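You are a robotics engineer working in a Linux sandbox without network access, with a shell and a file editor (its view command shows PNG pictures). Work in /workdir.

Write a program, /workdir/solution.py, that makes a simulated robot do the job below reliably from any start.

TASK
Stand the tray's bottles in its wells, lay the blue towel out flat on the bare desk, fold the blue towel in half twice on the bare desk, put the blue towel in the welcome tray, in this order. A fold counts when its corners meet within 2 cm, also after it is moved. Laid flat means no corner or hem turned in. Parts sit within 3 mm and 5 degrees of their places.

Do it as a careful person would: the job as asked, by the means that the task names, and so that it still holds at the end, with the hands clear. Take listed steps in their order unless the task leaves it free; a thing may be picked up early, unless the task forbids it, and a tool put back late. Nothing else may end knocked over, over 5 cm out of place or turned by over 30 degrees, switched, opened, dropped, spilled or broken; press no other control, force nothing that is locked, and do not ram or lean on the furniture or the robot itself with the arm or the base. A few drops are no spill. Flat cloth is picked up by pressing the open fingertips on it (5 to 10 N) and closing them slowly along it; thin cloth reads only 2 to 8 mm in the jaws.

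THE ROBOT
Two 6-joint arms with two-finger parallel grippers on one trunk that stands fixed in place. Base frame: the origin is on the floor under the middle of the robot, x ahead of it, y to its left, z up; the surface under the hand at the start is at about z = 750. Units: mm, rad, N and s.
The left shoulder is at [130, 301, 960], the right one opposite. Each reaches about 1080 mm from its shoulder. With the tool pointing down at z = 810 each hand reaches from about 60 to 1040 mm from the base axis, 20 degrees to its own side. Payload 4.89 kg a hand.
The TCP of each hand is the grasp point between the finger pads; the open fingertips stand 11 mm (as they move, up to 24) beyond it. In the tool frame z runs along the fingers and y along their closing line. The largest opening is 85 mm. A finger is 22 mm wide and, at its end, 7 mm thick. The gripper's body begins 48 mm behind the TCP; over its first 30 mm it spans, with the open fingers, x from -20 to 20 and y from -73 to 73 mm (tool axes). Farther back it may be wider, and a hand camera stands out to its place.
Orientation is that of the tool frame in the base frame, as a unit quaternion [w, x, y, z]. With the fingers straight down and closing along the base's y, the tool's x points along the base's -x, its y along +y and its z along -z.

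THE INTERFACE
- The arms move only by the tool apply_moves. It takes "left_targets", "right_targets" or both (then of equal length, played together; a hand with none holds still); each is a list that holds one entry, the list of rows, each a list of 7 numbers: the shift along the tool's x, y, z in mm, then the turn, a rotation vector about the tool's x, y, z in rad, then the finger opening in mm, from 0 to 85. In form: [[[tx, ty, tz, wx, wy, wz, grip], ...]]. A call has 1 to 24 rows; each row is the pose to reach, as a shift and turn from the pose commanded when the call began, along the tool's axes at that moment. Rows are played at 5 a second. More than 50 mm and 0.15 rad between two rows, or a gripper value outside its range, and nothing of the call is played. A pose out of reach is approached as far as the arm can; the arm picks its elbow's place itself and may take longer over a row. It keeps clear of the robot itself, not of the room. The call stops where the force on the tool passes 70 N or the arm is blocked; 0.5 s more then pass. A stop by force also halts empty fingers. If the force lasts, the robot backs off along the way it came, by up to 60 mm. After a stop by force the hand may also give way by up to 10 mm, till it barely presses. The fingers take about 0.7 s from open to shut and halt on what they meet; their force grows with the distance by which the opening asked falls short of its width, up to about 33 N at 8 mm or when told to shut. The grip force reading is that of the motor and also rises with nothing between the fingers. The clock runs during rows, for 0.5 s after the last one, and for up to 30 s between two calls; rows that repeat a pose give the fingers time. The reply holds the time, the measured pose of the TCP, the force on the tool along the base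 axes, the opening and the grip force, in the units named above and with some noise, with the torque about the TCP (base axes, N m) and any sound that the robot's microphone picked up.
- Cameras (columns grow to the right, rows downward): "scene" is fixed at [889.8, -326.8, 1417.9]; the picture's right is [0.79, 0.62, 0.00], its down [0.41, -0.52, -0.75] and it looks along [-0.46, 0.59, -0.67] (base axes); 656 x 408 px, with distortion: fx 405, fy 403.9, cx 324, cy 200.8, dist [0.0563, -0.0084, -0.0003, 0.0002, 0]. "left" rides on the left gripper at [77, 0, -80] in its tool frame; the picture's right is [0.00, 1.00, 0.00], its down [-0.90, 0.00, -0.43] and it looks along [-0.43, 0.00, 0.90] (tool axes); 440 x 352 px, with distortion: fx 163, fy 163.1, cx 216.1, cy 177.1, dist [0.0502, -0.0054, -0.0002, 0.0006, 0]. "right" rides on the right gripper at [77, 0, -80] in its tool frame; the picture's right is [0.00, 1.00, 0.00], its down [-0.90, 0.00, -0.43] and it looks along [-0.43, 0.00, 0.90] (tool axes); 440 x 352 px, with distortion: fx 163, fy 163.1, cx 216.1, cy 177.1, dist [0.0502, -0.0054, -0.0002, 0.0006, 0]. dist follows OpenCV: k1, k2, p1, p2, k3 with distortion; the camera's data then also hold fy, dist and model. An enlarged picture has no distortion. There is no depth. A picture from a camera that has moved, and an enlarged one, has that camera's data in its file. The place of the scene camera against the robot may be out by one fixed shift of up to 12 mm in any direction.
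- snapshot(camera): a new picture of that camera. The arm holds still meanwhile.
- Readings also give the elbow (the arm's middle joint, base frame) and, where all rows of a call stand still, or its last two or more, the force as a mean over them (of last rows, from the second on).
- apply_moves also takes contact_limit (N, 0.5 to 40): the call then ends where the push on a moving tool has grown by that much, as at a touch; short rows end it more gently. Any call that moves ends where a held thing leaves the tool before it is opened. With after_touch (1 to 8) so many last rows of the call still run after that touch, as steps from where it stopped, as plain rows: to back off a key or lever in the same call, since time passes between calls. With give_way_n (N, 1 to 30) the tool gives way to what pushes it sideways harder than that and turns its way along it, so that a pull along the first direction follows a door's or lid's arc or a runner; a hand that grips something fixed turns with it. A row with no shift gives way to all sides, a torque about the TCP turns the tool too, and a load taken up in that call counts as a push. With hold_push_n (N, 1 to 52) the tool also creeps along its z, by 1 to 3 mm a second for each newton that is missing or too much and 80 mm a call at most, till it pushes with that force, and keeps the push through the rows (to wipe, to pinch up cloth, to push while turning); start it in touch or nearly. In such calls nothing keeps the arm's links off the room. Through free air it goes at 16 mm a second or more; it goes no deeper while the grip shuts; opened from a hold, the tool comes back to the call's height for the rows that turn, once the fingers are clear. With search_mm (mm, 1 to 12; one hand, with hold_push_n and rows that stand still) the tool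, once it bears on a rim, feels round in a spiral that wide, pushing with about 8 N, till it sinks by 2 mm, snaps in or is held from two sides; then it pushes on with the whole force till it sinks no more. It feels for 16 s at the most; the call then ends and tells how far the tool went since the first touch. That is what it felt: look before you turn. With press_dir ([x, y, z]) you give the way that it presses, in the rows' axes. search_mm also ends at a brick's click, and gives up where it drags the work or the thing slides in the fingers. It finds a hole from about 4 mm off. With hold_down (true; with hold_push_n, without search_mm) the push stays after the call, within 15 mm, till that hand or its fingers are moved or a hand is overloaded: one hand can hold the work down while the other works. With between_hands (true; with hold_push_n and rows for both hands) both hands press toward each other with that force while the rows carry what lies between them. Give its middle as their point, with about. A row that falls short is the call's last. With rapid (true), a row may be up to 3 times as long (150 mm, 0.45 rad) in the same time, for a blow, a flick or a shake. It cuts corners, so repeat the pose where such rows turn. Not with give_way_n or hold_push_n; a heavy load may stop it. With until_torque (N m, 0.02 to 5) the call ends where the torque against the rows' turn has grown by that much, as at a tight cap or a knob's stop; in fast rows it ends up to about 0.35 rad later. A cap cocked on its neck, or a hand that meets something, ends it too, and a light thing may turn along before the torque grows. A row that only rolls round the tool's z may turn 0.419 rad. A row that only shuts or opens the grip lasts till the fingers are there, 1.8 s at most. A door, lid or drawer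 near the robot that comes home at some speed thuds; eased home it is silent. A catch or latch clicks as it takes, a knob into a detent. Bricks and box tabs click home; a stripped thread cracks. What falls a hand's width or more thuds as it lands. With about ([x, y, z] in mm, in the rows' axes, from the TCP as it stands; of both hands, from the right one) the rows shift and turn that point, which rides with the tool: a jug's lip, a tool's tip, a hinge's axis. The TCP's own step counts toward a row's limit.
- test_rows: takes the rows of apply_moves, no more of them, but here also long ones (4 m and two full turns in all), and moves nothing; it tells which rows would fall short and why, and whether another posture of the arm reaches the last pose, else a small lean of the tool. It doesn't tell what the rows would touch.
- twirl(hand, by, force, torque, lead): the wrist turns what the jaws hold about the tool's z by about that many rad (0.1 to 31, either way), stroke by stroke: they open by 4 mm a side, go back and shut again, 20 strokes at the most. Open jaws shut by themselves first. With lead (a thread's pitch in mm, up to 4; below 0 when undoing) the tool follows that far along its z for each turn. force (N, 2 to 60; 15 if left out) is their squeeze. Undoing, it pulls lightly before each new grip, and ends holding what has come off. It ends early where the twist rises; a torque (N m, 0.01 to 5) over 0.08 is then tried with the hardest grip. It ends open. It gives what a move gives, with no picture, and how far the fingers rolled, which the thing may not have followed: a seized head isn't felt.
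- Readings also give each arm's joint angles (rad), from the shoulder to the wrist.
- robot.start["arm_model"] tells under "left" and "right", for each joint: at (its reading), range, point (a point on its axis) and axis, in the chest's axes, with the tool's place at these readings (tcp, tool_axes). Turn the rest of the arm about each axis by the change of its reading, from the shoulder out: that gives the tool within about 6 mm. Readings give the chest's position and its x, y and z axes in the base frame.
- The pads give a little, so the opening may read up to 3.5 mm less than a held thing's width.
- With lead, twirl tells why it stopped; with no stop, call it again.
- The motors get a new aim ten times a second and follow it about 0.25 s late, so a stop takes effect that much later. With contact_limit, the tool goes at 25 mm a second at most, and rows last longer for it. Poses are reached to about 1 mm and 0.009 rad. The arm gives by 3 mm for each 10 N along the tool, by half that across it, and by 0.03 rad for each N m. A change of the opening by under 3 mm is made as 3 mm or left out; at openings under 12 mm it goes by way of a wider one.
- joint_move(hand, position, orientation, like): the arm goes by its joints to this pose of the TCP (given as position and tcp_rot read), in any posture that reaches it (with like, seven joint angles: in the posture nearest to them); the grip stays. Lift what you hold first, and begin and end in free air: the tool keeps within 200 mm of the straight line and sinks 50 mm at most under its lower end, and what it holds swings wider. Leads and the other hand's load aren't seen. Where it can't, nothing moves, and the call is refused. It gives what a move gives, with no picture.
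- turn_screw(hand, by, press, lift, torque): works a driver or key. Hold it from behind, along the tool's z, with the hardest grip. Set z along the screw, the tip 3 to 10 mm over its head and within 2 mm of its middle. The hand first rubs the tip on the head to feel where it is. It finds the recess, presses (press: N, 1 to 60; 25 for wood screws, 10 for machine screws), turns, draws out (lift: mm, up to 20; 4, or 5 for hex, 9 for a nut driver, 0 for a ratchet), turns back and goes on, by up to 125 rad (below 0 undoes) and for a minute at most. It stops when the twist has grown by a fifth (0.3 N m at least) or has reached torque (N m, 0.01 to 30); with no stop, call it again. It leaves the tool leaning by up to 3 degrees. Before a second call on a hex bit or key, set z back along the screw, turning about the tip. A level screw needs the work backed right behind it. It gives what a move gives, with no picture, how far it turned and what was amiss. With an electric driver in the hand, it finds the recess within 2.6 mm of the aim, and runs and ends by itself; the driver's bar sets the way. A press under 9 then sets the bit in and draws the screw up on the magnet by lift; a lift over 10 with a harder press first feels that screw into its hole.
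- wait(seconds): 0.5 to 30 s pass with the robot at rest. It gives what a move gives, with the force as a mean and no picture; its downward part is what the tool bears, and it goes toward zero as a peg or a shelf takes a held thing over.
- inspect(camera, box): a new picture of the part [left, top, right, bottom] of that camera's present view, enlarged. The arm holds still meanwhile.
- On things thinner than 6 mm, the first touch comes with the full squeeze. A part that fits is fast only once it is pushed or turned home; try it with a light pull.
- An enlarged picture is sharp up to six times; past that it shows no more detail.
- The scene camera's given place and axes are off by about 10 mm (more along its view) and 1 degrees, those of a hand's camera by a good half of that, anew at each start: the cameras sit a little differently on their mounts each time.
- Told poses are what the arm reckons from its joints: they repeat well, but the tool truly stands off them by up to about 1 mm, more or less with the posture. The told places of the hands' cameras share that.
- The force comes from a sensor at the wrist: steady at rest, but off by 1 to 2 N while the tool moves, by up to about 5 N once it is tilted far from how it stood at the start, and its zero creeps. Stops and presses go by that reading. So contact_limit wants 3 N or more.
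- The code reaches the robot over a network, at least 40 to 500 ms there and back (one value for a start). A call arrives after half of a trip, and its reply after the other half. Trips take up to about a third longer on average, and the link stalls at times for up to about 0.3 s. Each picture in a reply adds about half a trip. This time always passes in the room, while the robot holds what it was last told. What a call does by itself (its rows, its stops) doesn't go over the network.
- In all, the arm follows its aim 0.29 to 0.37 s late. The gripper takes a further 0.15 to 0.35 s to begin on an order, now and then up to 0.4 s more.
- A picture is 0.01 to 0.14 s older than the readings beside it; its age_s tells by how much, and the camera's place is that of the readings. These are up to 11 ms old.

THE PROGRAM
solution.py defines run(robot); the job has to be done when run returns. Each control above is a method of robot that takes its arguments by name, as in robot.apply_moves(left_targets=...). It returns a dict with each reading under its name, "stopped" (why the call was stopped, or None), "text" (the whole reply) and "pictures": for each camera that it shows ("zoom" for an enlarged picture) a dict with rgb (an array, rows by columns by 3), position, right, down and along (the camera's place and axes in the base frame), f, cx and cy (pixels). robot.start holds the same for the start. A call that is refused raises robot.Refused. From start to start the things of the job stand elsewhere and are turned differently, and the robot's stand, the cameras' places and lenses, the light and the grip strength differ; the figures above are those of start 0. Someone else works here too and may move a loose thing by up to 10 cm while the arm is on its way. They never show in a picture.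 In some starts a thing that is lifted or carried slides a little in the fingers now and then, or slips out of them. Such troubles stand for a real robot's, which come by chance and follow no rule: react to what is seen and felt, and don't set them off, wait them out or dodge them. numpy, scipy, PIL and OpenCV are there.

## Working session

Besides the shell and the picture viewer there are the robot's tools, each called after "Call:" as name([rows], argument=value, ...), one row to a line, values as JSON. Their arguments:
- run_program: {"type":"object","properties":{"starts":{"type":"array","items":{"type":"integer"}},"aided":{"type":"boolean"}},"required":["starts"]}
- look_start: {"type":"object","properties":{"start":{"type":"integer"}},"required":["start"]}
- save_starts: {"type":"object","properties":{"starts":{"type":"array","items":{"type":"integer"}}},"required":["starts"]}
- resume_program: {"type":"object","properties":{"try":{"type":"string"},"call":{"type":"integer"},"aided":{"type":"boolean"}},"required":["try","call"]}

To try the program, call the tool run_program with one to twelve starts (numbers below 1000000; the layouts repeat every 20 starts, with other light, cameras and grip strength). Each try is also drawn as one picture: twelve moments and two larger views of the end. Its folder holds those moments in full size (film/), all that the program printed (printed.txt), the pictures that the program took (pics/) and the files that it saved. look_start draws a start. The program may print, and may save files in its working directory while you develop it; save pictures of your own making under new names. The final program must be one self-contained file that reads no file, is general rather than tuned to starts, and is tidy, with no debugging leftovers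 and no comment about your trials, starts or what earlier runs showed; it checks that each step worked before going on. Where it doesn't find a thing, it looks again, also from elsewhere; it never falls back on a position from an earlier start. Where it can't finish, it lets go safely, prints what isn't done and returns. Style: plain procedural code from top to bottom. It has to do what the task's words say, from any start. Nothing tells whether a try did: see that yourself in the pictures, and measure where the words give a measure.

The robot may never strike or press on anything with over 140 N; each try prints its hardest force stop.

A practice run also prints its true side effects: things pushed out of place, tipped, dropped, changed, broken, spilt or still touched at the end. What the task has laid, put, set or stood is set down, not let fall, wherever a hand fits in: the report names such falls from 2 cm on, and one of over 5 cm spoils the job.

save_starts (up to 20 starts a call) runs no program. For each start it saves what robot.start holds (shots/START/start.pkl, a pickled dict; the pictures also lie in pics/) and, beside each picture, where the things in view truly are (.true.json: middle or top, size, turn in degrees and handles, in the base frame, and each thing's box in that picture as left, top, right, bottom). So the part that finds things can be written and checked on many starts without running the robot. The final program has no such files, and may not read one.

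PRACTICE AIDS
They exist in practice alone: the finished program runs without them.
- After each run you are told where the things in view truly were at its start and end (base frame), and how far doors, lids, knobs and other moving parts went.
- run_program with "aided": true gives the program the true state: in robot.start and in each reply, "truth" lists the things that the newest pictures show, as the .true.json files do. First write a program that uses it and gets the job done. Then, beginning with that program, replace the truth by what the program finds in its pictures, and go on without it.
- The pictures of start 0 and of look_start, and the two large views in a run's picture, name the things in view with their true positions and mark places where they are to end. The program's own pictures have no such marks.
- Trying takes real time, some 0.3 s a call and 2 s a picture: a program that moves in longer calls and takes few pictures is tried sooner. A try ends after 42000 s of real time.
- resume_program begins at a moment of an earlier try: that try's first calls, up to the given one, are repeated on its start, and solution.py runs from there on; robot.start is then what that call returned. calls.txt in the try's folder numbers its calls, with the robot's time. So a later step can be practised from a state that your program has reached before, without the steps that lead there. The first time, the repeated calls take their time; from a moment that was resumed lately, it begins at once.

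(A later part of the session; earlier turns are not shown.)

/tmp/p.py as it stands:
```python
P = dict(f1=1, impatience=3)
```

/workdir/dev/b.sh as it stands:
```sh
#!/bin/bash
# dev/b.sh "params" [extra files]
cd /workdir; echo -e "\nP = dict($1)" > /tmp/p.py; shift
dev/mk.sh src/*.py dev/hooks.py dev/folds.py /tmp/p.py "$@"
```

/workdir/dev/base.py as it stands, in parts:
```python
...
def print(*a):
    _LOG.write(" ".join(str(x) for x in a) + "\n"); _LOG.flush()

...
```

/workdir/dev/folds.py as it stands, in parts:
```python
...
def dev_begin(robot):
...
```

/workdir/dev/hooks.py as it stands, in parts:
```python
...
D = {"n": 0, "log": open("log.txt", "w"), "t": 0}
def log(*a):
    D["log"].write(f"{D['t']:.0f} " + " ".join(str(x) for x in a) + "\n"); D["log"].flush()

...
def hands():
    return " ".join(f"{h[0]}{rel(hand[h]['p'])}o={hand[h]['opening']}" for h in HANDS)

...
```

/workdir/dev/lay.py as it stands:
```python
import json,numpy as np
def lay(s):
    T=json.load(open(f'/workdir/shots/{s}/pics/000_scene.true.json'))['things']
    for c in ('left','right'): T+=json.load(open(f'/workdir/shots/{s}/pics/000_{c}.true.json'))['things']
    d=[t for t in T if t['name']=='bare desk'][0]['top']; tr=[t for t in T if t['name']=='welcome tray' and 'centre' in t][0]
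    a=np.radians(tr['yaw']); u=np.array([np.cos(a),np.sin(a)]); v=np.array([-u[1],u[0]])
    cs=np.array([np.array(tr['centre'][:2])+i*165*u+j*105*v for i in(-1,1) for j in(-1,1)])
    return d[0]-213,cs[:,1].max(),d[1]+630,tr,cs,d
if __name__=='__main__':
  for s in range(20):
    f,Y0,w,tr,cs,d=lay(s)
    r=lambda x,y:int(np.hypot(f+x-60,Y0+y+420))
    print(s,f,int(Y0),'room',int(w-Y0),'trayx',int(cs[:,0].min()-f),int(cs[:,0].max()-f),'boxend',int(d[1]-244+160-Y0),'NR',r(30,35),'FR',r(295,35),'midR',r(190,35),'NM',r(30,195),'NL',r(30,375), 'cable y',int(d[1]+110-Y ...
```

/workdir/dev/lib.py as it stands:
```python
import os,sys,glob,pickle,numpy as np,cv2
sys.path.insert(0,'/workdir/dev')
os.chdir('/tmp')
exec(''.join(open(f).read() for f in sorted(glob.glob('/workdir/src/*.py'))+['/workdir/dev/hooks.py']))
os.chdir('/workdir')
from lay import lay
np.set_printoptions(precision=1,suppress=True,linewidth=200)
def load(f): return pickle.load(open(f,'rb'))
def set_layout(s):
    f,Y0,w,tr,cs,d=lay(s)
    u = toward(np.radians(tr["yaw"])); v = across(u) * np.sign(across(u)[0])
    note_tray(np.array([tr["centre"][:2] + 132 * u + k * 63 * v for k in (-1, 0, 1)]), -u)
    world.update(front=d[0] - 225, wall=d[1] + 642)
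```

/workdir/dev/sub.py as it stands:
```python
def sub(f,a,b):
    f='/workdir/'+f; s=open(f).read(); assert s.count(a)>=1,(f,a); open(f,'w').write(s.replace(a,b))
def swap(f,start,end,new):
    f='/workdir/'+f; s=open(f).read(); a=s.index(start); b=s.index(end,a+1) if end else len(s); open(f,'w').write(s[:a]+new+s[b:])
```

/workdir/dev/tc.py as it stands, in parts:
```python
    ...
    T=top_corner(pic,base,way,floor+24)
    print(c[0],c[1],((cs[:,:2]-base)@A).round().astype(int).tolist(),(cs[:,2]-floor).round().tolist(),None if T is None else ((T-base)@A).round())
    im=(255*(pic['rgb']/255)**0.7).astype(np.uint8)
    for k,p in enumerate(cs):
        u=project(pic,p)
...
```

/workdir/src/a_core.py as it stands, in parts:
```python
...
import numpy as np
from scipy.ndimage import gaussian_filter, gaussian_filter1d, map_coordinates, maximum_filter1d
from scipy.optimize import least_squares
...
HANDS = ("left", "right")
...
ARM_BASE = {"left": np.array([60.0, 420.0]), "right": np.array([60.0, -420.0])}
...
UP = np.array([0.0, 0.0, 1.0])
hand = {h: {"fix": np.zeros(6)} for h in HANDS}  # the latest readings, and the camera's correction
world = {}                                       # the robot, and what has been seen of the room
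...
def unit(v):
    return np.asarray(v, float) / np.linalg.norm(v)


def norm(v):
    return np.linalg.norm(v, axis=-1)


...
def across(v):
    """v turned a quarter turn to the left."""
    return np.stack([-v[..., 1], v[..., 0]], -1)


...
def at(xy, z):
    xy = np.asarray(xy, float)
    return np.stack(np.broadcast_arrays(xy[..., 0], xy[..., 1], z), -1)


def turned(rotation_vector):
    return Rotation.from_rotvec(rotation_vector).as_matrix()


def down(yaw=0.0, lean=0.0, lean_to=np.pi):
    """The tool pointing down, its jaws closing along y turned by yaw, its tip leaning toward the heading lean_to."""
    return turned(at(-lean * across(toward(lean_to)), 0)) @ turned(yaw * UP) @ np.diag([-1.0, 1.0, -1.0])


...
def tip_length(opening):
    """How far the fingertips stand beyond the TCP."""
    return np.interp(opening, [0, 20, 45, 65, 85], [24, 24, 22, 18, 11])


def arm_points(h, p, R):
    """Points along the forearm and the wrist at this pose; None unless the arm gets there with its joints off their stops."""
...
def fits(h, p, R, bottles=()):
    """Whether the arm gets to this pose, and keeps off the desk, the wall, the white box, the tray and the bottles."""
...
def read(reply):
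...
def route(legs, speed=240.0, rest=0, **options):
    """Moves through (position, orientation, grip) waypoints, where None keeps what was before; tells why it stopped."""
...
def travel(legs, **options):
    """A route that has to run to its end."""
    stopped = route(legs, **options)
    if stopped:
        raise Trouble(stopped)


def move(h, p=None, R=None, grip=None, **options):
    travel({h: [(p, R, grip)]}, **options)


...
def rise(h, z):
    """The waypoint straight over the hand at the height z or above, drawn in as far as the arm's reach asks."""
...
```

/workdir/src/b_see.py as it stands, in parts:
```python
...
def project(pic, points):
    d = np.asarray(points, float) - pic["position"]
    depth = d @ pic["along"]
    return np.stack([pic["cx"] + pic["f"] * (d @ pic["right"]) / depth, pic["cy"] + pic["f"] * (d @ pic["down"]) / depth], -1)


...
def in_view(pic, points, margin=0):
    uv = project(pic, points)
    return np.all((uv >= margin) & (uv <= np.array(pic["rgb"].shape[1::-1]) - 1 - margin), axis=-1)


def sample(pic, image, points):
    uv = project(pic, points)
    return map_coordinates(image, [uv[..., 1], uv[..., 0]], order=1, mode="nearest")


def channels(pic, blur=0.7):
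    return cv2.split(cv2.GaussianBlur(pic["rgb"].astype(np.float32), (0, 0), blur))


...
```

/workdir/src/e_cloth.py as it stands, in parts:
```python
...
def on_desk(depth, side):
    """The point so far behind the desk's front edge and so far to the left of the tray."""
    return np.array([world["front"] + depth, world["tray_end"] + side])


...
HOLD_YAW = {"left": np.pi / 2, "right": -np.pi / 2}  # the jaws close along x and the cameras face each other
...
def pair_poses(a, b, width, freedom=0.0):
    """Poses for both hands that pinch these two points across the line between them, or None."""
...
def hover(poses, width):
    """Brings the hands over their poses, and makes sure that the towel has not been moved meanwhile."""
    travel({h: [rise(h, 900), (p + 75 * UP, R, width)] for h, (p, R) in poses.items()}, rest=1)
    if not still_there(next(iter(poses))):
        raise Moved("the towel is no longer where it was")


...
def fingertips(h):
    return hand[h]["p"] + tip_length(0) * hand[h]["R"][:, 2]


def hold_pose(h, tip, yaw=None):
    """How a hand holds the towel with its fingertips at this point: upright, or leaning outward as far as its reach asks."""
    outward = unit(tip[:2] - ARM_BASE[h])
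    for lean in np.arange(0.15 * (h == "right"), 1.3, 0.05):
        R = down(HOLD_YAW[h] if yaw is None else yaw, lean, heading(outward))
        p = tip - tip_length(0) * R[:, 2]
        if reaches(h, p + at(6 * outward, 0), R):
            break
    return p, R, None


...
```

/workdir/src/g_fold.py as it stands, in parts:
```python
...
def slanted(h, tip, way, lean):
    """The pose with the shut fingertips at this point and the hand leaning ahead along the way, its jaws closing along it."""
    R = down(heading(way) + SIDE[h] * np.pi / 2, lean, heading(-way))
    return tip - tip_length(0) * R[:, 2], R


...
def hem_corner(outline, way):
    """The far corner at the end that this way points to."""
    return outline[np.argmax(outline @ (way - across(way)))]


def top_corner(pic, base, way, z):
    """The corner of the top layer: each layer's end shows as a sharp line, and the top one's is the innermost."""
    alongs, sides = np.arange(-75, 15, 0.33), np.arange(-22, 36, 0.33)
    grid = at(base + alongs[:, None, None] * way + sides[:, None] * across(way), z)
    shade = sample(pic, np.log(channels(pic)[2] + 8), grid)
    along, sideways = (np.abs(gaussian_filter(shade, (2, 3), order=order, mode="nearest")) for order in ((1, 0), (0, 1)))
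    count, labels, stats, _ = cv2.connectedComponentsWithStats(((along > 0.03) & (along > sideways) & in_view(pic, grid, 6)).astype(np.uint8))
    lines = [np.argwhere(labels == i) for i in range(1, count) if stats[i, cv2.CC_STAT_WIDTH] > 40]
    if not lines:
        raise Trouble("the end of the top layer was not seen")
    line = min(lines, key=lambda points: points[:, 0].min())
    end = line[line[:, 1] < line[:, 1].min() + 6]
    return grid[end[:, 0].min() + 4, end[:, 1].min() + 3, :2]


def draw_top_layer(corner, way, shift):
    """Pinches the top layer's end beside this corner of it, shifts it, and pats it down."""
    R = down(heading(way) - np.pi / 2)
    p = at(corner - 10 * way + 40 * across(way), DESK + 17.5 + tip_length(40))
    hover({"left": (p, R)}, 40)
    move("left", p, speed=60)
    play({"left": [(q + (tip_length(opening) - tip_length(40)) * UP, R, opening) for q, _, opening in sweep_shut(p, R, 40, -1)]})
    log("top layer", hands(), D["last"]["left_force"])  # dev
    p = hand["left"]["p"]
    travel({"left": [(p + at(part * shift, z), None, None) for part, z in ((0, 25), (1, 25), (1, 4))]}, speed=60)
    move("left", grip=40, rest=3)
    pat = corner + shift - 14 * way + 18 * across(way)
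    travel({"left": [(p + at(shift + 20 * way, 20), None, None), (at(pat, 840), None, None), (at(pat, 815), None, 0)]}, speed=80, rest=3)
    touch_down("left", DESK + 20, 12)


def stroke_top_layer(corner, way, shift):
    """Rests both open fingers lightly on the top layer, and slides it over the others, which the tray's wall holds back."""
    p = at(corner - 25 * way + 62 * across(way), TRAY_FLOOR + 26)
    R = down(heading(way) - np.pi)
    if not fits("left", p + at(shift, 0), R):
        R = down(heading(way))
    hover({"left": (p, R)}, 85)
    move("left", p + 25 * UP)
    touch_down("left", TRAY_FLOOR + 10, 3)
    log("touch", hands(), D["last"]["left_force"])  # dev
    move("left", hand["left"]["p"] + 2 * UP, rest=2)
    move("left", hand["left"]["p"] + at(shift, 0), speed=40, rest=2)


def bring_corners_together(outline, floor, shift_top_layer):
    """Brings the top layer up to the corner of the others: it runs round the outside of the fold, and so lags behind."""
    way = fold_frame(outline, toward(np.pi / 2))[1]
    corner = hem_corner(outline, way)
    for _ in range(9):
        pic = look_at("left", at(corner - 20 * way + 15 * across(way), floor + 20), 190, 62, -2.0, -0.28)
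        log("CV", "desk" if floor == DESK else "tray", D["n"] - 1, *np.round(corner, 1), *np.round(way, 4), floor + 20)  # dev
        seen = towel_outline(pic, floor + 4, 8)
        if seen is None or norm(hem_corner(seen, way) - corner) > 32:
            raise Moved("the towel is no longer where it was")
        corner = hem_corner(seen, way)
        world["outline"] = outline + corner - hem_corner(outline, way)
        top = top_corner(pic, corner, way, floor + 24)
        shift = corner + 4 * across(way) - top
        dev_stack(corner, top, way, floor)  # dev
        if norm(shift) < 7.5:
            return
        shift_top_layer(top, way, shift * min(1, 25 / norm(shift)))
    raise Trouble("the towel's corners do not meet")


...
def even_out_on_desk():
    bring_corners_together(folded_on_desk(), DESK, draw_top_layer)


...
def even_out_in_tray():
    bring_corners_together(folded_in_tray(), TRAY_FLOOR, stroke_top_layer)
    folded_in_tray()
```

View /workdir/view/a.png

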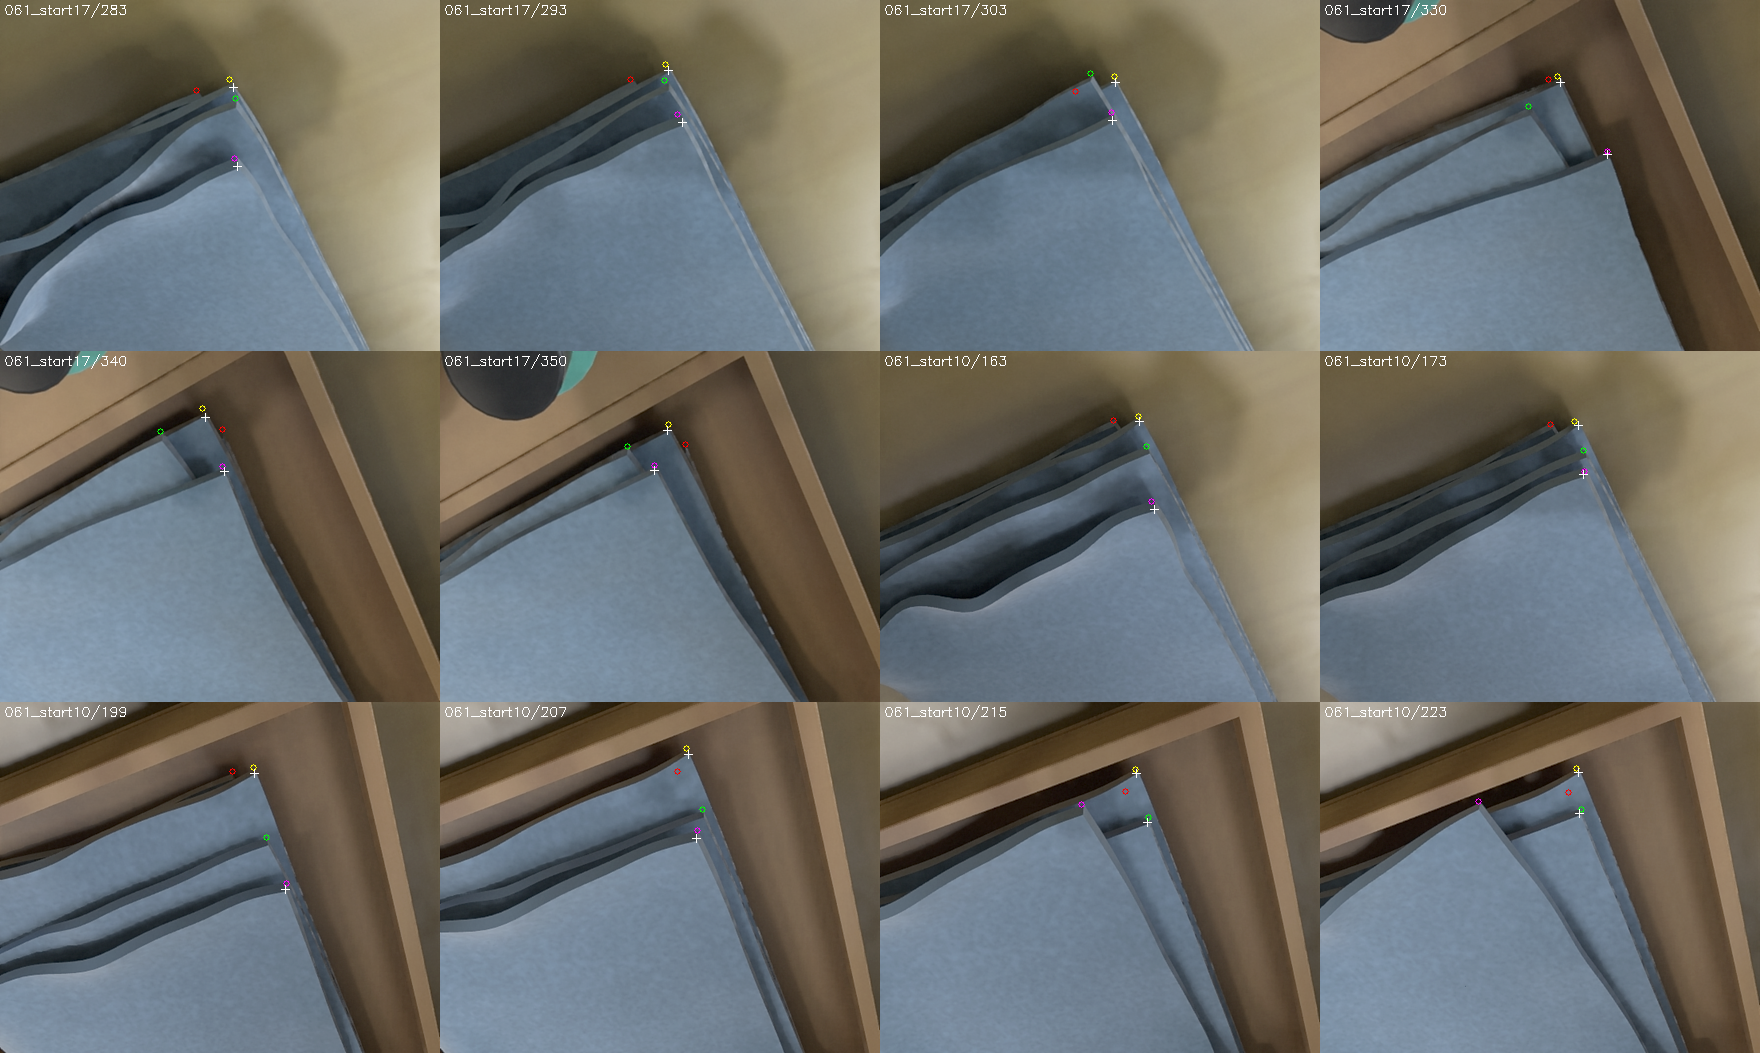

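```bash
cd /workdir && cat > /tmp/e.py <<'E'
exec(open('/workdir/dev/sub.py').read())
swap('src/g_fold.py','def top_corner','def draw_top_layer','''def top_corner(pic, corner, way, z):
    """The top layer's corner: slanted rays from within the towel meet its border first, which is followed till it turns or ends."""
    alongs, sides = np.arange(-75, 25, 0.33)[:, None, None], np.arange(26, -50, -0.33)[:, None]
    rays = corner + alongs * way + (sides - alongs / 2) * across(way)
    size = pic["f"] / norm(pic["position"] - at(corner, z))
    sharpness = size * gaussian_gradient_magnitude(np.log(channels(pic)[2] + 8), 0.5 * size, mode="nearest")
    edges = (sample(pic, sharpness, at(rays, z)) > 0.11) & in_view(pic, at(rays, z), 4)
    edges[-1] = True
    first = median_filter(edges.argmax(0), 15, mode="nearest")
    count = np.r_[first[3:] - first[:-3] > 9, True].argmax() + 1
    dev_border(rays[first, np.arange(len(first))], count, sharpness)  # dev
    return hem_corner(rays[first[:count] + 4, np.arange(count)], way)


''')
sub('src/a_core.py','import gaussian_filter, gaussian_filter1d, map_coordinates, maximum_filter1d','import gaussian_filter1d, gaussian_gradient_magnitude, map_coordinates, maximum_filter1d, median_filter')
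open('/workdir/dev/hooks.py','a').write('''
def dev_border(*a):
    D["border"] = a
''')
sub('dev/tc.py',"    for k,p in enumerate(cs):","""    b,n,sh=D['border']; im[sh>0.07,1]=130; im[sh>0.11]=(0,90,0)
    for i,u in enumerate(project(pic,at(b,floor+24))): cv2.circle(im,(int(u[0]),int(u[1])),0,(255,255,255) if i<n else (255,0,0))
    for k,p in enumerate(cs):""")
sub('dev/tc.py',"None if T is None else ((T-base)@A).round())","((T-base)@A).round(),'err',((T-cs[3,:2])@A).round())")
sub('dev/tc.py',"(cs[:,2]-floor).round().tolist(),","")
E
python3 /tmp/e.py; python3 dev/tc.py '05[345]*' '060*' '061_start0' '061_start17' '061_start10'
```

```text
runs/053_start18/036_l.pkl f2 [[3, 14], [0, 0], [-3, -2], [-24, -2]] [-27.  -2.] err [-3. -1.]
runs/053_start18/046_l.pkl fix [[4, 14], [1, 0], [-2, -2], [-12, -1]] [-12.  -3.] err [-0. -2.]
runs/054_start18/027_l.pkl tray [[-3, 10], [3, -1], [-23, 4], [-60, -3]] [-60.  -2.] err [-0.  1.]
runs/055_start18/028_l.pkl tray [[4, 15], [3, 1], [-13, 0], [-32, -3]] [-32.  -3.] err [-0.  0.]
runs/060_start18/004_l.pkl desk [[4, 15], [1, 1], [-2, -1], [-23, -2]] [-26.  -2.] err [-3.  0.]
runs/060_start18/014_l.pkl desk [[4, 14], [2, 1], [-1, -2], [-6, 3]] [-6.  3.] err [-1.  0.]
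runs/060_start18/040_l.pkl tray [[-6, 8], [4, -1], [-24, 2], [-48, -1]] [-48.  -1.] err [0. 0.]
runs/060_start18/050_l.pkl tray [[-6, 7], [6, -1], [-7, 4], [-22, 5]] [-24.   6.] err [-1.  1.]
runs/060_start18/060_l.pkl tray [[-6, 8], [6, 0], [-4, 3], [-12, 3]] [-14.   4.] err [-2.  1.]
runs/060_start18/070_l.pkl tray [[-6, 7], [6, -1], [6, 4], [-4, 2]] [-6.  3.] err [-2.  1.]
runs/060_start18/080_l.pkl tray [[-6, 6], [6, -1], [6, 5], [-2, 7]] [-5.  8.] err [-3.  1.]
runs/061_start0/165_l.pkl desk [[6, 7], [2, -1], [0, 3], [-15, 6]] [-21.   6.] err [-6.  0.]
runs/061_start0/175_l.pkl desk [[5, 6], [2, 0], [1, 3], [-4, 1]] [-5. -3.] err [-1. -4.]
runs/061_start0/201_l.pkl tray [[3, 5], [2, 0], [-13, 4], [-30, 0]] [-32.   2.] err [-3.  2.]
runs/061_start0/209_l.pkl tray [[-5, 3], [2, -2], [-10, 4], [-13, 7]] [-16.   9.] err [-3.  1.]
runs/061_start0/217_l.pkl tray [[-5, 3], [3, -2], [-8, 3], [-10, 6]] [-12.   7.] err [-2.  1.]
runs/061_start0/225_l.pkl tray [[-5, 3], [3, -1], [-1, 1], [-8, 3]] [-10.   4.] err [-2.  1.]
runs/061_start0/233_l.pkl tray [[-8, 2], [2, -2], [2, 0], [-4, 2]] [-6.  3.] err [-2.  2.]
runs/061_start17/283_l.pkl desk [[5, 11], [5, -1], [3, -2], [-12, 6]] [-15.   4.] err [-3. -1.]
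runs/061_start17/293_l.pkl desk [[3, 12], [3, -1], [2, 0], [-5, 0]] [-9. -1.] err [-5. -1.]
runs/061_start17/303_l.pkl desk [[2, 13], [3, -1], [10, 4], [-1, 2]] [-2.  1.] err [-1. -2.]
runs/061_start17/330_l.pkl tray [[3, 3], [4, -1], [3, 10], [-22, -5]] [-21.  -5.] err [1. 0.]
runs/061_start17/340_l.pkl tray [[-6, -3], [4, -1], [7, 11], [-10, 0]] [-10.  -0.] err [-0.  0.]
runs/061_start17/350_l.pkl tray [[-7, -3], [3, -2], [6, 11], [-1, 6]] [-1.  6.] err [-0. -0.]
runs/061_start10/163_l.pkl desk [[4, 7], [3, -1], [-3, -1], [-16, 4]] [-21.   5.] err [-5.  1.]
runs/061_start10/173_l.pkl desk [[4, 8], [3, 0], [-3, 0], [-5, 2]] [-6. -2.] err [-1. -3.]
runs/061_start10/199_l.pkl tray [[3, 6], [3, -1], [-17, 2], [-30, 1]] [-33.   2.] err [-3.  2.]
runs/061_start10/207_l.pkl tray [[-4, 6], [3, 0], [-14, 1], [-14, 3]] [-19.   5.] err [-4.  2.]
runs/061_start10/215_l.pkl tray [[-5, 5], [2, 0], [-11, 0], [7, 16]] [ 3. 17.] err [-4.  1.]
runs/061_start10/223_l.pkl tray [[-5, 5], [3, 0], [-7, 2], [11, 29]] [-3. 28.] err [-14.  -1.]
```

View /workdir/view/a.png

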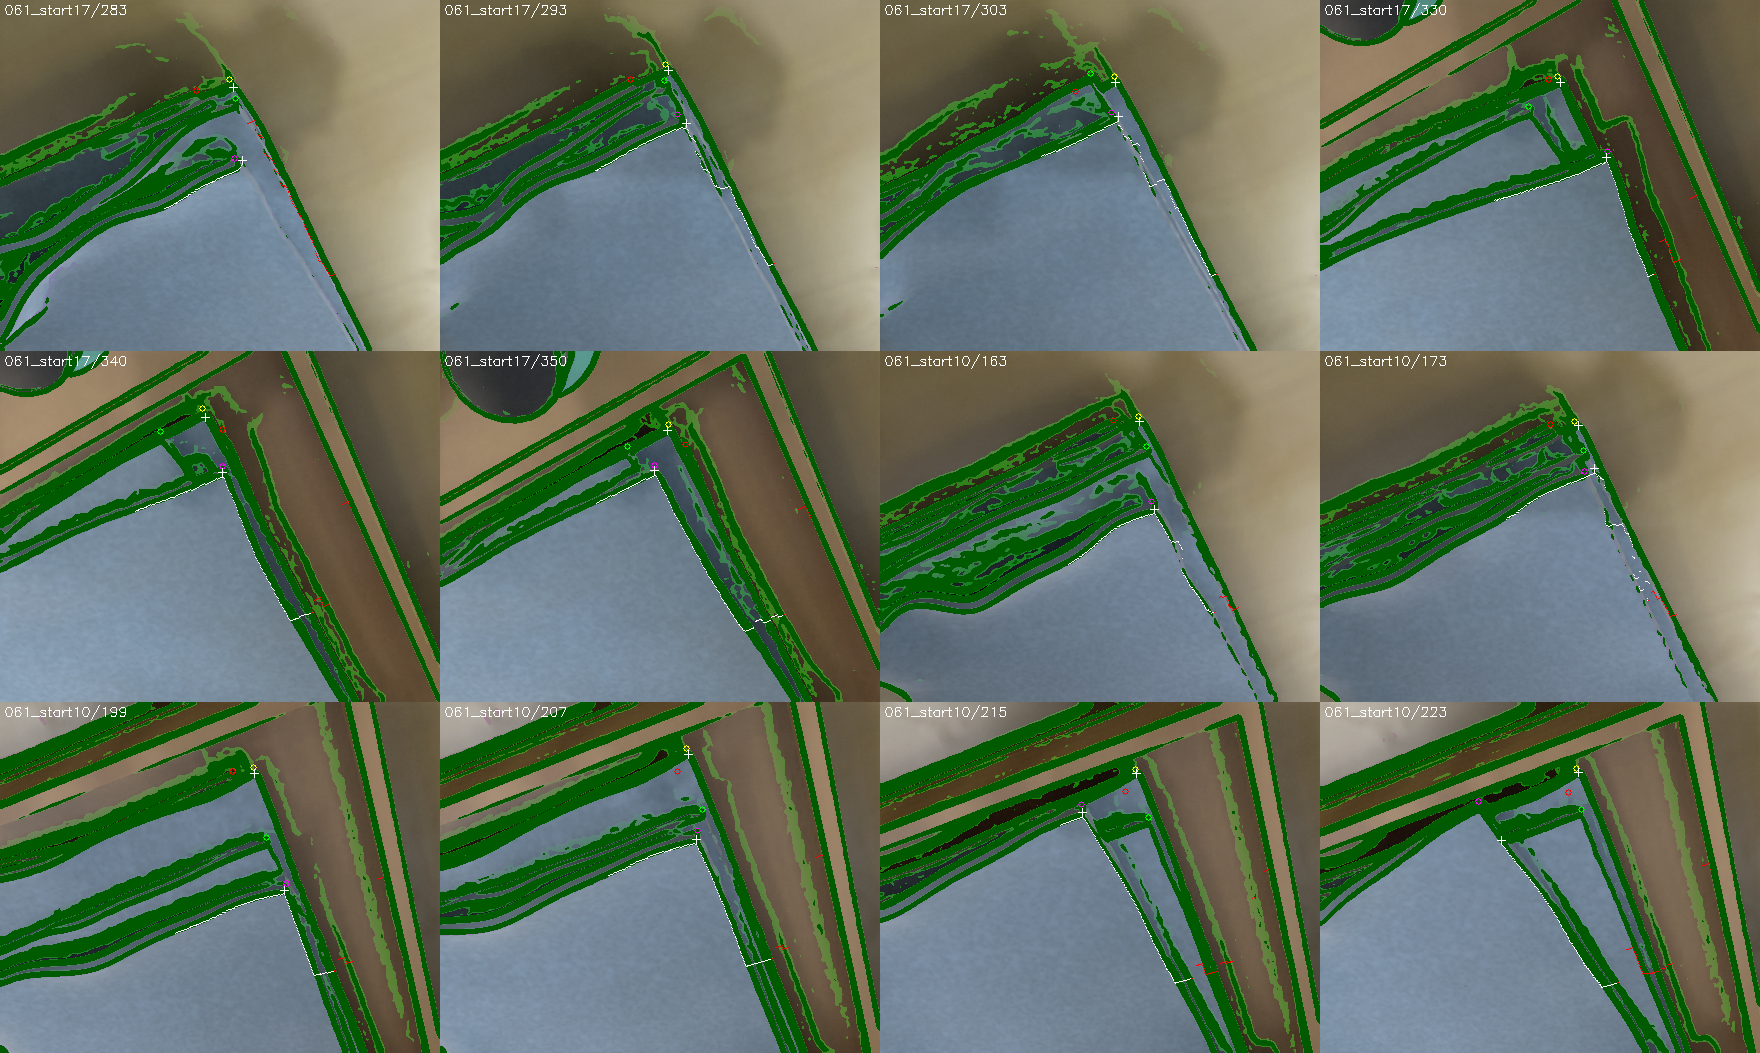

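```bash
cd /workdir && sed -n '183,192p' runs/061_start10/calls.txt; cat > /tmp/e.py <<'E'
exec(open('/workdir/dev/sub.py').read())
g='src/g_fold.py'
sub(g,'floor + 24)','floor + 26)'); sub(g,'first[:count] + 4','np.minimum(first[:count] + 5, len(rays) - 1)')
sub('dev/tc.py','floor+24','floor+26')
sub(g,'corner - 25 * way + 62 * across(way)','corner - 25 * way + (19 + P["w"] / 2) * across(way)')
sub(g,'hover({"left": (p, R)}, 85)','hover({"left": (p, R)}, P["w"])')
sub(g,'TRAY_FLOOR + 26)','TRAY_FLOOR + 15 + tip_length(P["w"]))')
E
python3 /tmp/e.py; cat > dev/r_p.py <<'E'

def run(robot):
    world["robot"] = robot
    read(robot.start)
    dev_begin(robot)
    axis = world["tray"]["axis"]
    inward = -axis * np.sign(axis[1])
    move("left", hand["left"]["p"] - at(P["back"] * inward, P.get("lower", 0)), speed=40)
    log("pushed", hands(), D["last"]["left_force"])
    move("left", grip=28, rest=3)
    along = hand["left"]["R"][:, 2]
    move("left", *slanted("left", fingertips("left") - 60 * along, inward, min(np.arccos(-along[2]), 0.55)), speed=80)
    travel({"left": [rise("left", 950)]})
    even_out_in_tray()
E
dev/b.sh "pkl='061_start10/179_l.pkl', step=5, back=30, w=50" dev/r_p.py
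```

```text
183 400.3 s apply_moves
184 401.2 s apply_moves
185 402.8 s apply_moves
186 404.8 s apply_moves
187 410.4 s apply_moves
188 412.2 s apply_moves
189 414.4 s apply_moves
190 416.0 s apply_moves
191 417.1 s apply_moves
192 421.3 s apply_moves
built
```

Call:
resume_program(try="061_start10", call=188, aided=true)

```text
start 10: the program ran to its end; ended at 496 s after 58 calls; force stops 0; side effects: none; picture: runs/062_start10/film.png
truly, at the start (base frame, mm): welcome tray middle [641.0, 37.0, 764.0], turned -94.0 degrees; mouthwash bottle middle [628.0, 143.0, 798.0], turned -94.0 degrees; mouthwash bottle middle [668.0, 68.0, 798.0], turned -94.0 degrees; mouthwash bottle middle [623.0, -1.0, 798.0], turned -94.0 degrees; blue towel middle [680.0, 340.0, 770.0], its own corners [[684.0, 387.0, 753.0], [760.0, 283.0, 753.0], [686.0, 214.0, 756.0], [574.0, 422.0, 753.0]], 30% lying open; bare desk top [715.0, 144.0, 750.0], turned -90.0 degrees; welcome tray top [643.0, 70.0, 756.0], turned -94.0 degrees; white box middle [912.0, -100.0, 825.0], turned -93.0 degrees
truly, at the end (base frame, mm): welcome tray middle [641.0, 37.0, 764.0], turned -94.0 degrees; mouthwash bottle middle [568.0, -90.0, 798.0], turned -99.0 degrees; mouthwash bottle middle [632.0, -95.0, 798.0], turned -101.0 degrees; mouthwash bottle middle [695.0, -99.0, 798.0], turned -100.0 degrees; blue towel middle [643.0, 81.0, 768.0], its own corners [[711.0, 173.0, 759.0], [714.0, 171.0, 781.0], [711.0, 179.0, 772.0], [717.0, 180.0, 763.0]], 27% lying open; bare desk top [715.0, 144.0, 750.0], turned -90.0 degrees; welcome tray top [643.0, 70.0, 756.0], turned -94.0 degrees; white box middle [912.0, -100.0, 825.0], turned -93.0 degrees
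```

```bash
cd /workdir; cat > dev/l.sh <<'E'
#!/bin/bash
cd /workdir; for d in runs/$1*; do echo "## $d"; sed -n "/${2:-.}/,\$p" $d/log.txt | grep -v " still \| survey \| CV \| leans \| taut\|flat?\| lag \| size \| hold \| tray \[[0-9]\|=== stand" | sed 's/sides \[[^]]*\] //; s/ r\[[^ ]*o=85.[0-9]//' | cut -c1-${3:-150} | grep -v "pinch.*r\["; done
E
chmod +x dev/l.sh; dev/l.sh 062
```

```text
## runs/062_start10
414 pushed l[148,-184,815]o=8.3 [1.2, -0.9, 1.0]
421 TRAY call 6 len 213 widths [152, 148, 151] area 0.265 along [-13, -14, 7, 20] across [-4, 3, 0, 1] XY 34 3D 41 z [9, 13, 22, 31]
421 in tray [[-100.0, -70.0], [110.0, -69.0], [111.0, 77.0], [-95.0, 69.0]]
426 STACK [-32, 2] true [[3, 6], [3, -1], [-17, 3], [-31, 1]] z [3, 7, 16, 25] XY 34 3D 41
431 touch l[179,-91,793]o=50.4 [0.0, -0.4, 2.8]
437 STACK [-21, 2] true [[-3, 5], [3, -1], [-15, 2], [-19, 2]] z [3, 7, 16, 26] XY 22 3D 29
443 touch l[177,-73,793]o=50.4 [-0.2, 0.0, 2.2]
448 STACK [-17, 3] true [[-4, 5], [2, -1], [-12, 2], [-16, 3]] z [3, 7, 16, 26] XY 18 3D 26
454 touch l[176,-69,793]o=50.4 [0.5, 0.1, 2.0]
459 STACK [-16, 5] true [[-4, 5], [4, 0], [-10, 2], [-13, 4]] z [3, 7, 16, 27] XY 18 3D 27
465 touch l[175,-68,793]o=49.9 [-0.1, 0.2, 2.6]
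470 STACK [-11, 3] true [[-3, 6], [4, 0], [-2, 4], [-9, 2]] z [3, 7, 17, 26] XY 13 3D 24
475 touch l[178,-64,793]o=49.9 [0.3, -0.1, 3.3]
480 STACK [-8, 4] true [[-4, 5], [3, 0], [1, 6], [-6, 3]] z [3, 7, 16, 26] XY 10 3D 23
486 touch l[177,-60,794]o=49.9 [0.0, 0.4, 2.0]
491 STACK [-7, 4] true [[-3, 6], [4, 0], [3, 6], [-5, 3]] z [3, 7, 16, 25] XY 9 3D 22
496 TRAY call 58 len 202 widths [151, 149, 153] area 0.254 along [3, -4, -3, 5] across [-2, 4, -2, 1] XY 9 3D 22 z [9, 13, 22, 31]
496 in tray [[-85.0, -71.0], [117.0, -69.0], [111.0, 81.0], [-82.0, 69.0]]
```

```bash
cd /workdir && cat > /tmp/e.py <<'E'
exec(open('/workdir/dev/sub.py').read())
g='src/g_fold.py'
sub(g,'(19 + P["w"] / 2)','44'); sub(g,'P["w"]','50')
sub(g,'range(9)','range(14)')
sub(g,'''        shift_top_layer(top, way, shift * min(1, 25 / norm(shift)))''','''        shift_top_layer(top, way, shift * min(gain, 25 / norm(shift)))''')
sub(g,'floor, shift_top_layer)','floor, shift_top_layer, gain)')
sub(g,'DESK, draw_top_layer)','DESK, draw_top_layer, 1.0)')
sub(g,'TRAY_FLOOR, stroke_top_layer)','TRAY_FLOOR, stroke_top_layer, 1.3)')
E
python3 /tmp/e.py; cat > dev/r_q.py <<'E'

def gap():
    A = [np.r_[arm_points(h, hand[h]["p"], hand[h]["R"]), [hand[h]["p"] - 242 * hand[h]["R"][:, 2]]] for h in HANDS]
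    d = norm(A[0][:, None] - A[1])
    return round(d.min()), np.unravel_index(d.argmin(), d.shape)

def run(robot):
    world["robot"] = robot
    read(robot.start)
    for h in HANDS:
        hand[h]["grip"] = 85
    world.update(front=340)
    for Y0, span in ((382, 320), (382, 380), (382, 220), (322, 320), (260, 320), (200, 320), (104, 320)):
        world["tray_end"] = Y0
        sides = {"right": 42, "left": 42 + span}
        route({h: [hold_pose(h, at(on_desk(90, sides[h]), 1066))] for h in HANDS})
        s = route({h: [hold_pose(h, at(on_desk(-90, sides[h]), 1066))] for h in HANDS}, speed=40)
        log(Y0, span, s, hands(), gap(), [l for l in D["last"]["text"].split("\n") if not l.startswith(("left_", "right_", "t:", "chest"))])
E
dev/b.sh "" dev/r_q.py
```

```text
built
```

Call:
run_program(starts=[1], aided=true)

```text
start 1: the program ran to its end; ended at 42 s after 18 calls; force stops 0; side effects: none; picture: runs/063_start1/film.png
truly, at the start (base frame, mm): welcome tray middle [497.0, 210.0, 764.0], turned -94.0 degrees; mouthwash bottle middle [485.0, 316.0, 798.0], turned -94.0 degrees; mouthwash bottle middle [525.0, 241.0, 798.0], turned -94.0 degrees; mouthwash bottle middle [479.0, 172.0, 798.0], turned -94.0 degrees; blue towel middle [519.0, 466.0, 772.0], its own corners [[527.0, 509.0, 753.0], [595.0, 401.0, 753.0], [514.0, 347.0, 790.0], [412.0, 546.0, 753.0]], 30% lying open; bare desk top [565.0, 294.0, 750.0], turned -90.0 degrees; welcome tray top [500.0, 243.0, 756.0], turned -94.0 degrees; white box middle [763.0, 50.0, 825.0], turned -93.0 degrees
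truly, at the end (base frame, mm): welcome tray middle [497.0, 210.0, 764.0], turned -94.0 degrees; mouthwash bottle middle [485.0, 316.0, 798.0], turned -94.0 degrees; mouthwash bottle middle [525.0, 241.0, 798.0], turned -94.0 degrees; mouthwash bottle middle [479.0, 172.0, 798.0], turned -94.0 degrees; blue towel middle [519.0, 466.0, 772.0], its own corners [[527.0, 509.0, 753.0], [595.0, 401.0, 753.0], [514.0, 347.0, 790.0], [412.0, 546.0, 753.0]], 30% lying open; bare desk top [565.0, 294.0, 750.0], turned -90.0 degrees; welcome tray top [500.0, 243.0, 756.0], turned -94.0 degrees
```

```bash
cd /workdir && grep -v "SHORT\| lag " runs/063*/log.txt | cut -c1-500
```

```text
7 382 320 a hand fell short l[20,362,1091]o=85.3 r[24,36,1089]o=85.3 (283, (np.int64(4), np.int64(14))) []
12 382 380 a hand fell short l[19,423,1090]o=85.3 r[24,36,1088]o=85.3 (288, (np.int64(0), np.int64(13))) []
15 STOP stopped in row 4 (left hand): the arm was blocked (arm near the other arm); the commanded pose is now the measured one l[12,406,1089]o=85.3 r[30,36,1088]o=85.3
15 382 220 stopped in row 4 (left hand): the arm was blocked (arm near the other arm); the commanded pose is now the measured one l[12,406,1089]o=85.3 r[30,36,1088]o=85.3 (291, (np.int64(0), np.int64(13))) ["left joints allow a turn about the tool's z of: [3.316, -2.618]", "right joints allow a turn about the tool's z of: [0.349, -5.585]", 'stops so far: 1', 'stopped in row 4 (left hand): the arm was blocked (arm near the other arm); the commanded pose is now the measured one']
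20 STOP stopped in row 12 (left hand): the arm was blocked (arm near the other arm); the commanded pose is now the measured one l[10,363,1090]o=85.3 r[10,39,1090]o=85.3
20 322 320 stopped in row 12 (left hand): the arm was blocked (arm near the other arm); the commanded pose is now the measured one l[10,363,1090]o=85.3 r[10,39,1090]o=85.3 (270, (np.int64(13), np.int64(14))) ["left joints allow a turn about the tool's z of: [3.491, -2.443]", "right joints allow a turn about the tool's z of: [0.349, -5.585]", 'stops so far: 2', 'stopped in row 12 (left hand): the arm was blocked (arm near the other arm); the commanded pose is now the measured one']
25 STOP stopped in row 15 (left hand): the arm was blocked (arm near the other arm); the commanded pose is now the measured one l[-13,362,1090]o=85.3 r[-14,39,1089]o=85.3
25 260 320 stopped in row 15 (left hand): the arm was blocked (arm near the other arm); the commanded pose is now the measured one l[-13,362,1090]o=85.3 r[-14,39,1089]o=85.3 (272, (np.int64(13), np.int64(14))) ["left joints allow a turn about the tool's z of: [3.491, -2.443]", "right joints allow a turn about the tool's z of: [0.349, -5.585]", 'stops so far: 3', 'stopped in row 15 (left hand): the arm was blocked (arm near the other arm); the commanded pose is now the measured one']
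34 200 320 a hand fell short l[-52,362,1090]o=85.3 r[-59,39,1089]o=85.3 (269, (np.int64(13), np.int64(14))) ['stops so far: 3']
42 104 320 None l[-90,361,1089]o=85.3 r[-91,38,1089]o=85.3 (278, (np.int64(13), np.int64(14))) ["left joints allow a turn about the tool's z of: [3.665, -2.443]", "right joints allow a turn about the tool's z of: [0.349, -5.585]", 'stops so far: 3']
```

```bash
cd /workdir && cat > /tmp/e.py <<'E'
exec(open('/workdir/dev/sub.py').read())
sub('src/e_cloth.py','''    """How a hand holds the towel with its fingertips at this point: upright, or leaning outward as far as its reach asks."""
    outward = unit(tip[:2] - ARM_BASE[h])
''','''    """How a hand holds the towel with its fingertips at this point: leaning as far as its reach and the other arm ask."""
    outward = unit(tip[:2] - ARM_BASE[h])
    off_left_arm = turned([0, max(390 - tip[0], 0) / 260 * (h == "right"), 0])
''')
sub('src/e_cloth.py','R = down(HOLD_YAW[h] if','R = off_left_arm @ down(HOLD_YAW[h] if')
E
python3 - <<'E'
exec(open('/workdir/dev/lib.py').read())
def upper(p,R):
    A=arm_points('left',p,R); plane=unit(A[11,:2]-ARM_BASE['left'])
    return np.linspace(at(ARM_BASE['left'],960),A[0],12)-at(138*across(plane),0)
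for Y0,l,r in ((382,(20,362),(24,42)),(382,(19,423),(24,42)),(322,(10,363),(10,42)),(260,(-13,362),(-14,42)),(200,(-52,362),(-59,42))):
    world.update(front=340,tray_end=Y0)
    L=hold_pose('left',at(on_desk(*l),1066))[:2]; Rr=hold_pose('right',at(on_desk(*r),1066))[:2]
    d=norm(upper(*L)[:,None]-arm_points('right',*Rr)); print(d.min().round(),np.unravel_index(d.argmin(),d.shape), norm(arm_points('right',*Rr)[:,:2]-ARM_BASE['left']).min().round())
exec(open('/tmp/e.py').read())
exec(open('/workdir/dev/lib.py').read())
for s in (1,19,11,18):
    set_layout(s)
    for X,z in ((90,1066),(-33,1066),(-33,810),(62,768),(25,750)):
        out=[]
        for span in (190,300,390):
            L=hold_pose('left',at(on_desk(X,42+span),z))[:2]; Rr=hold_pose('right',at(on_desk(X,42),z))[:2]
            out.append((int(norm(upper(*L)[:,None]-arm_points('right',*Rr)).min()),fits('right',*Rr)))
        print(s,X,z,out,Rr[1][:,2].round(2).tolist())
set_layout(1)
for a,b in (((25,20),(25,390)),((25,100),(25,400)),((25,100),(200,300)),((60,130),(250,400)),((25,30),(200,250))):
    P=pair_poses(on_desk(*a),on_desk(*b),36,1.3)
    print(a,b,P and [int(norm(upper(P['left'][0]+dz*UP,P['left'][1])[:,None]-arm_points('right',P['right'][0]+dz*UP,P['right'][1])).min()) for dz in (0,75)])
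E
```

```text
138.0 (np.int64(9), np.int64(13)) 275.0
136.0 (np.int64(9), np.int64(13)) 275.0
155.0 (np.int64(9), np.int64(13)) 289.0
166.0 (np.int64(9), np.int64(13)) 314.0
159.0 (np.int64(10), np.int64(13)) 341.0
1 90 1066 [(231, True), (191, True), (188, True)] [0.14, 0.31, -0.94]
1 -33 1066 [(215, True), (158, True), (156, True)] [-0.22, 0.28, -0.93]
1 -33 810 [(159, True), (158, True), (167, True)] [-0.27, 0.14, -0.95]
1 62 768 [(167, True), (161, True), (163, True)] [0.06, 0.14, -0.99]
1 25 750 [(157, True), (153, True), (156, True)] [-0.04, 0.14, -0.99]
19 90 1066 [(297, True), (256, True), (241, True)] [0.12, 0.22, -0.97]
19 -33 1066 [(268, True), (200, True), (175, True)] [-0.07, 0.14, -0.99]
19 -33 810 [(184, True), (180, True), (189, True)] [-0.07, 0.14, -0.99]
19 62 768 [(230, True), (220, True), (220, True)] [0.07, 0.13, -0.99]
19 25 750 [(200, True), (194, True), (195, True)] [0.06, 0.14, -0.99]
11 90 1066 [(425, True), (382, True), (344, True)] [0.08, 0.13, -0.99]
11 -33 1066 [(458, True), (377, True), (297, True)] [-0.25, 0.14, -0.96]
11 -33 810 [(345, True), (315, True), (312, True)] [-0.25, 0.14, -0.96]
11 62 768 [(332, True), (319, True), (321, True)] [0.08, 0.13, -0.99]
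11 25 750 [(327, True), (315, True), (321, True)] [-0.02, 0.13, -0.99]
18 90 1066 [(370, True), (328, True), (301, True)] [0.08, 0.13, -0.99]
18 -33 1066 [(349, True), (275, True), (231, True)] [-0.07, 0.14, -0.99]
18 -33 810 [(255, True), (244, True), (253, True)] [-0.07, 0.14, -0.99]
18 62 768 [(288, True), (277, True), (278, True)] [0.08, 0.13, -0.99]
18 25 750 [(264, True), (256, True), (259, True)] [0.07, 0.13, -0.99]
(25, 20) (25, 390) [140, 140]
(25, 100) (25, 400) [131, 130]
(25, 100) (200, 300) [144, 134]
(60, 130) (250, 400) [161, 144]
(25, 30) (200, 250) [140, 136]
```

```bash
cd /workdir && grep -h " still " runs/061*/log.txt | awk '{printf "%s ",$3}'; echo; cat > dev/st.py <<'E'
exec(open('/workdir/dev/lib.py').read())
ims=[]
for run in sys.argv[1:]:
  k=0
  for f in sorted(glob.glob(f'runs/{run}/*.pkl')):
    pic,tr,hd,w=load(f)
    if 'outline' not in w or abs(pic['rgb'].shape[0]/pic['rgb'].shape[1]-251/320)>0.004 or pic['f']>300: continue
    h='left' if f.endswith('_l.pkl') else 'right'
    o=w['outline']; inward=across(np.roll(o,-5,0)-np.roll(o,5,0))/20
    ins=at(o+12*inward,w.get('level',754)); ins=ins[(norm(o-hd[h]['p'][:2])<170)&in_view(pic,ins)]
    r,_,b=channels(pic); s=sample(pic,(r>1.4*b+6).astype(float),ins)
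    if s.sum()>5 and k<3:
        im=pic['rgb'].copy(); k+=1
        for u,v in zip(project(pic,ins),s): cv2.circle(im,(int(u[0]),int(u[1])),1,(255,0,0) if v>0.5 else (255,255,255))
        cv2.putText(im,f[5:-6]+f' {s.sum():.0f}',(4,14),0,0.45,(255,255,0)); ims.append(cv2.resize(im,(440,345)))
while len(ims)%3: ims.append(ims[0]*0)
cv2.imwrite('view/a.png',np.vstack([np.hstack(ims[i:i+3]) for i in range(0,len(ims),3)])[...,::-1])
E
python3 dev/st.py 061_start1 061_start17
```

```text
0.0 0.0 0.0 0.0 0.0 0.0 0.0 0.0 0.0 0.0 0.0 0.0 66.0 70.0 68.0 66.0 68.0 71.0 68.0 67.0 67.0 70.0 67.0 64.0 69.0 69.0 68.0 65.0 66.0 69.0 65.0 68.0 70.0 68.0 66.0 67.0 66.0 68.0 69.0 67.0 68.0 70.0 67.0 70.0 69.0 69.0 0.0 0.0 0.0 0.0 0.0 0.0 8.0 0.0 0.0 0.0 0.0 0.0 0.0 0.0 0.0 0.0 0.0 0.0 0.0 18.0 15.0 0.0 0.0 0.0 0.0 0.0 0.0 0.0 0.0 Traceback (most recent call last):
  File "/workdir/dev/st.py", line 17, in <module>
    cv2.imwrite('view/a.png',np.vstack([np.hstack(ims[i:i+3]) for i in range(0,len(ims),3)])[...,::-1])
                             ~~~~~~~~~^^^^^^^^^^^^^^^^^^^^^^^^^^^^^^^^^^^^^^^^^^^^^^^^^^^^^^
    return _nx.concatenate(arrs, 0, dtype=dtype, casting=casting)
           ~~~~~~~~~~~~~~~^^^^^^^^^^^^^^^^^^^^^^^^^^^^^^^^^^^^^^^
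ValueError: need at least one array to concatenate
```

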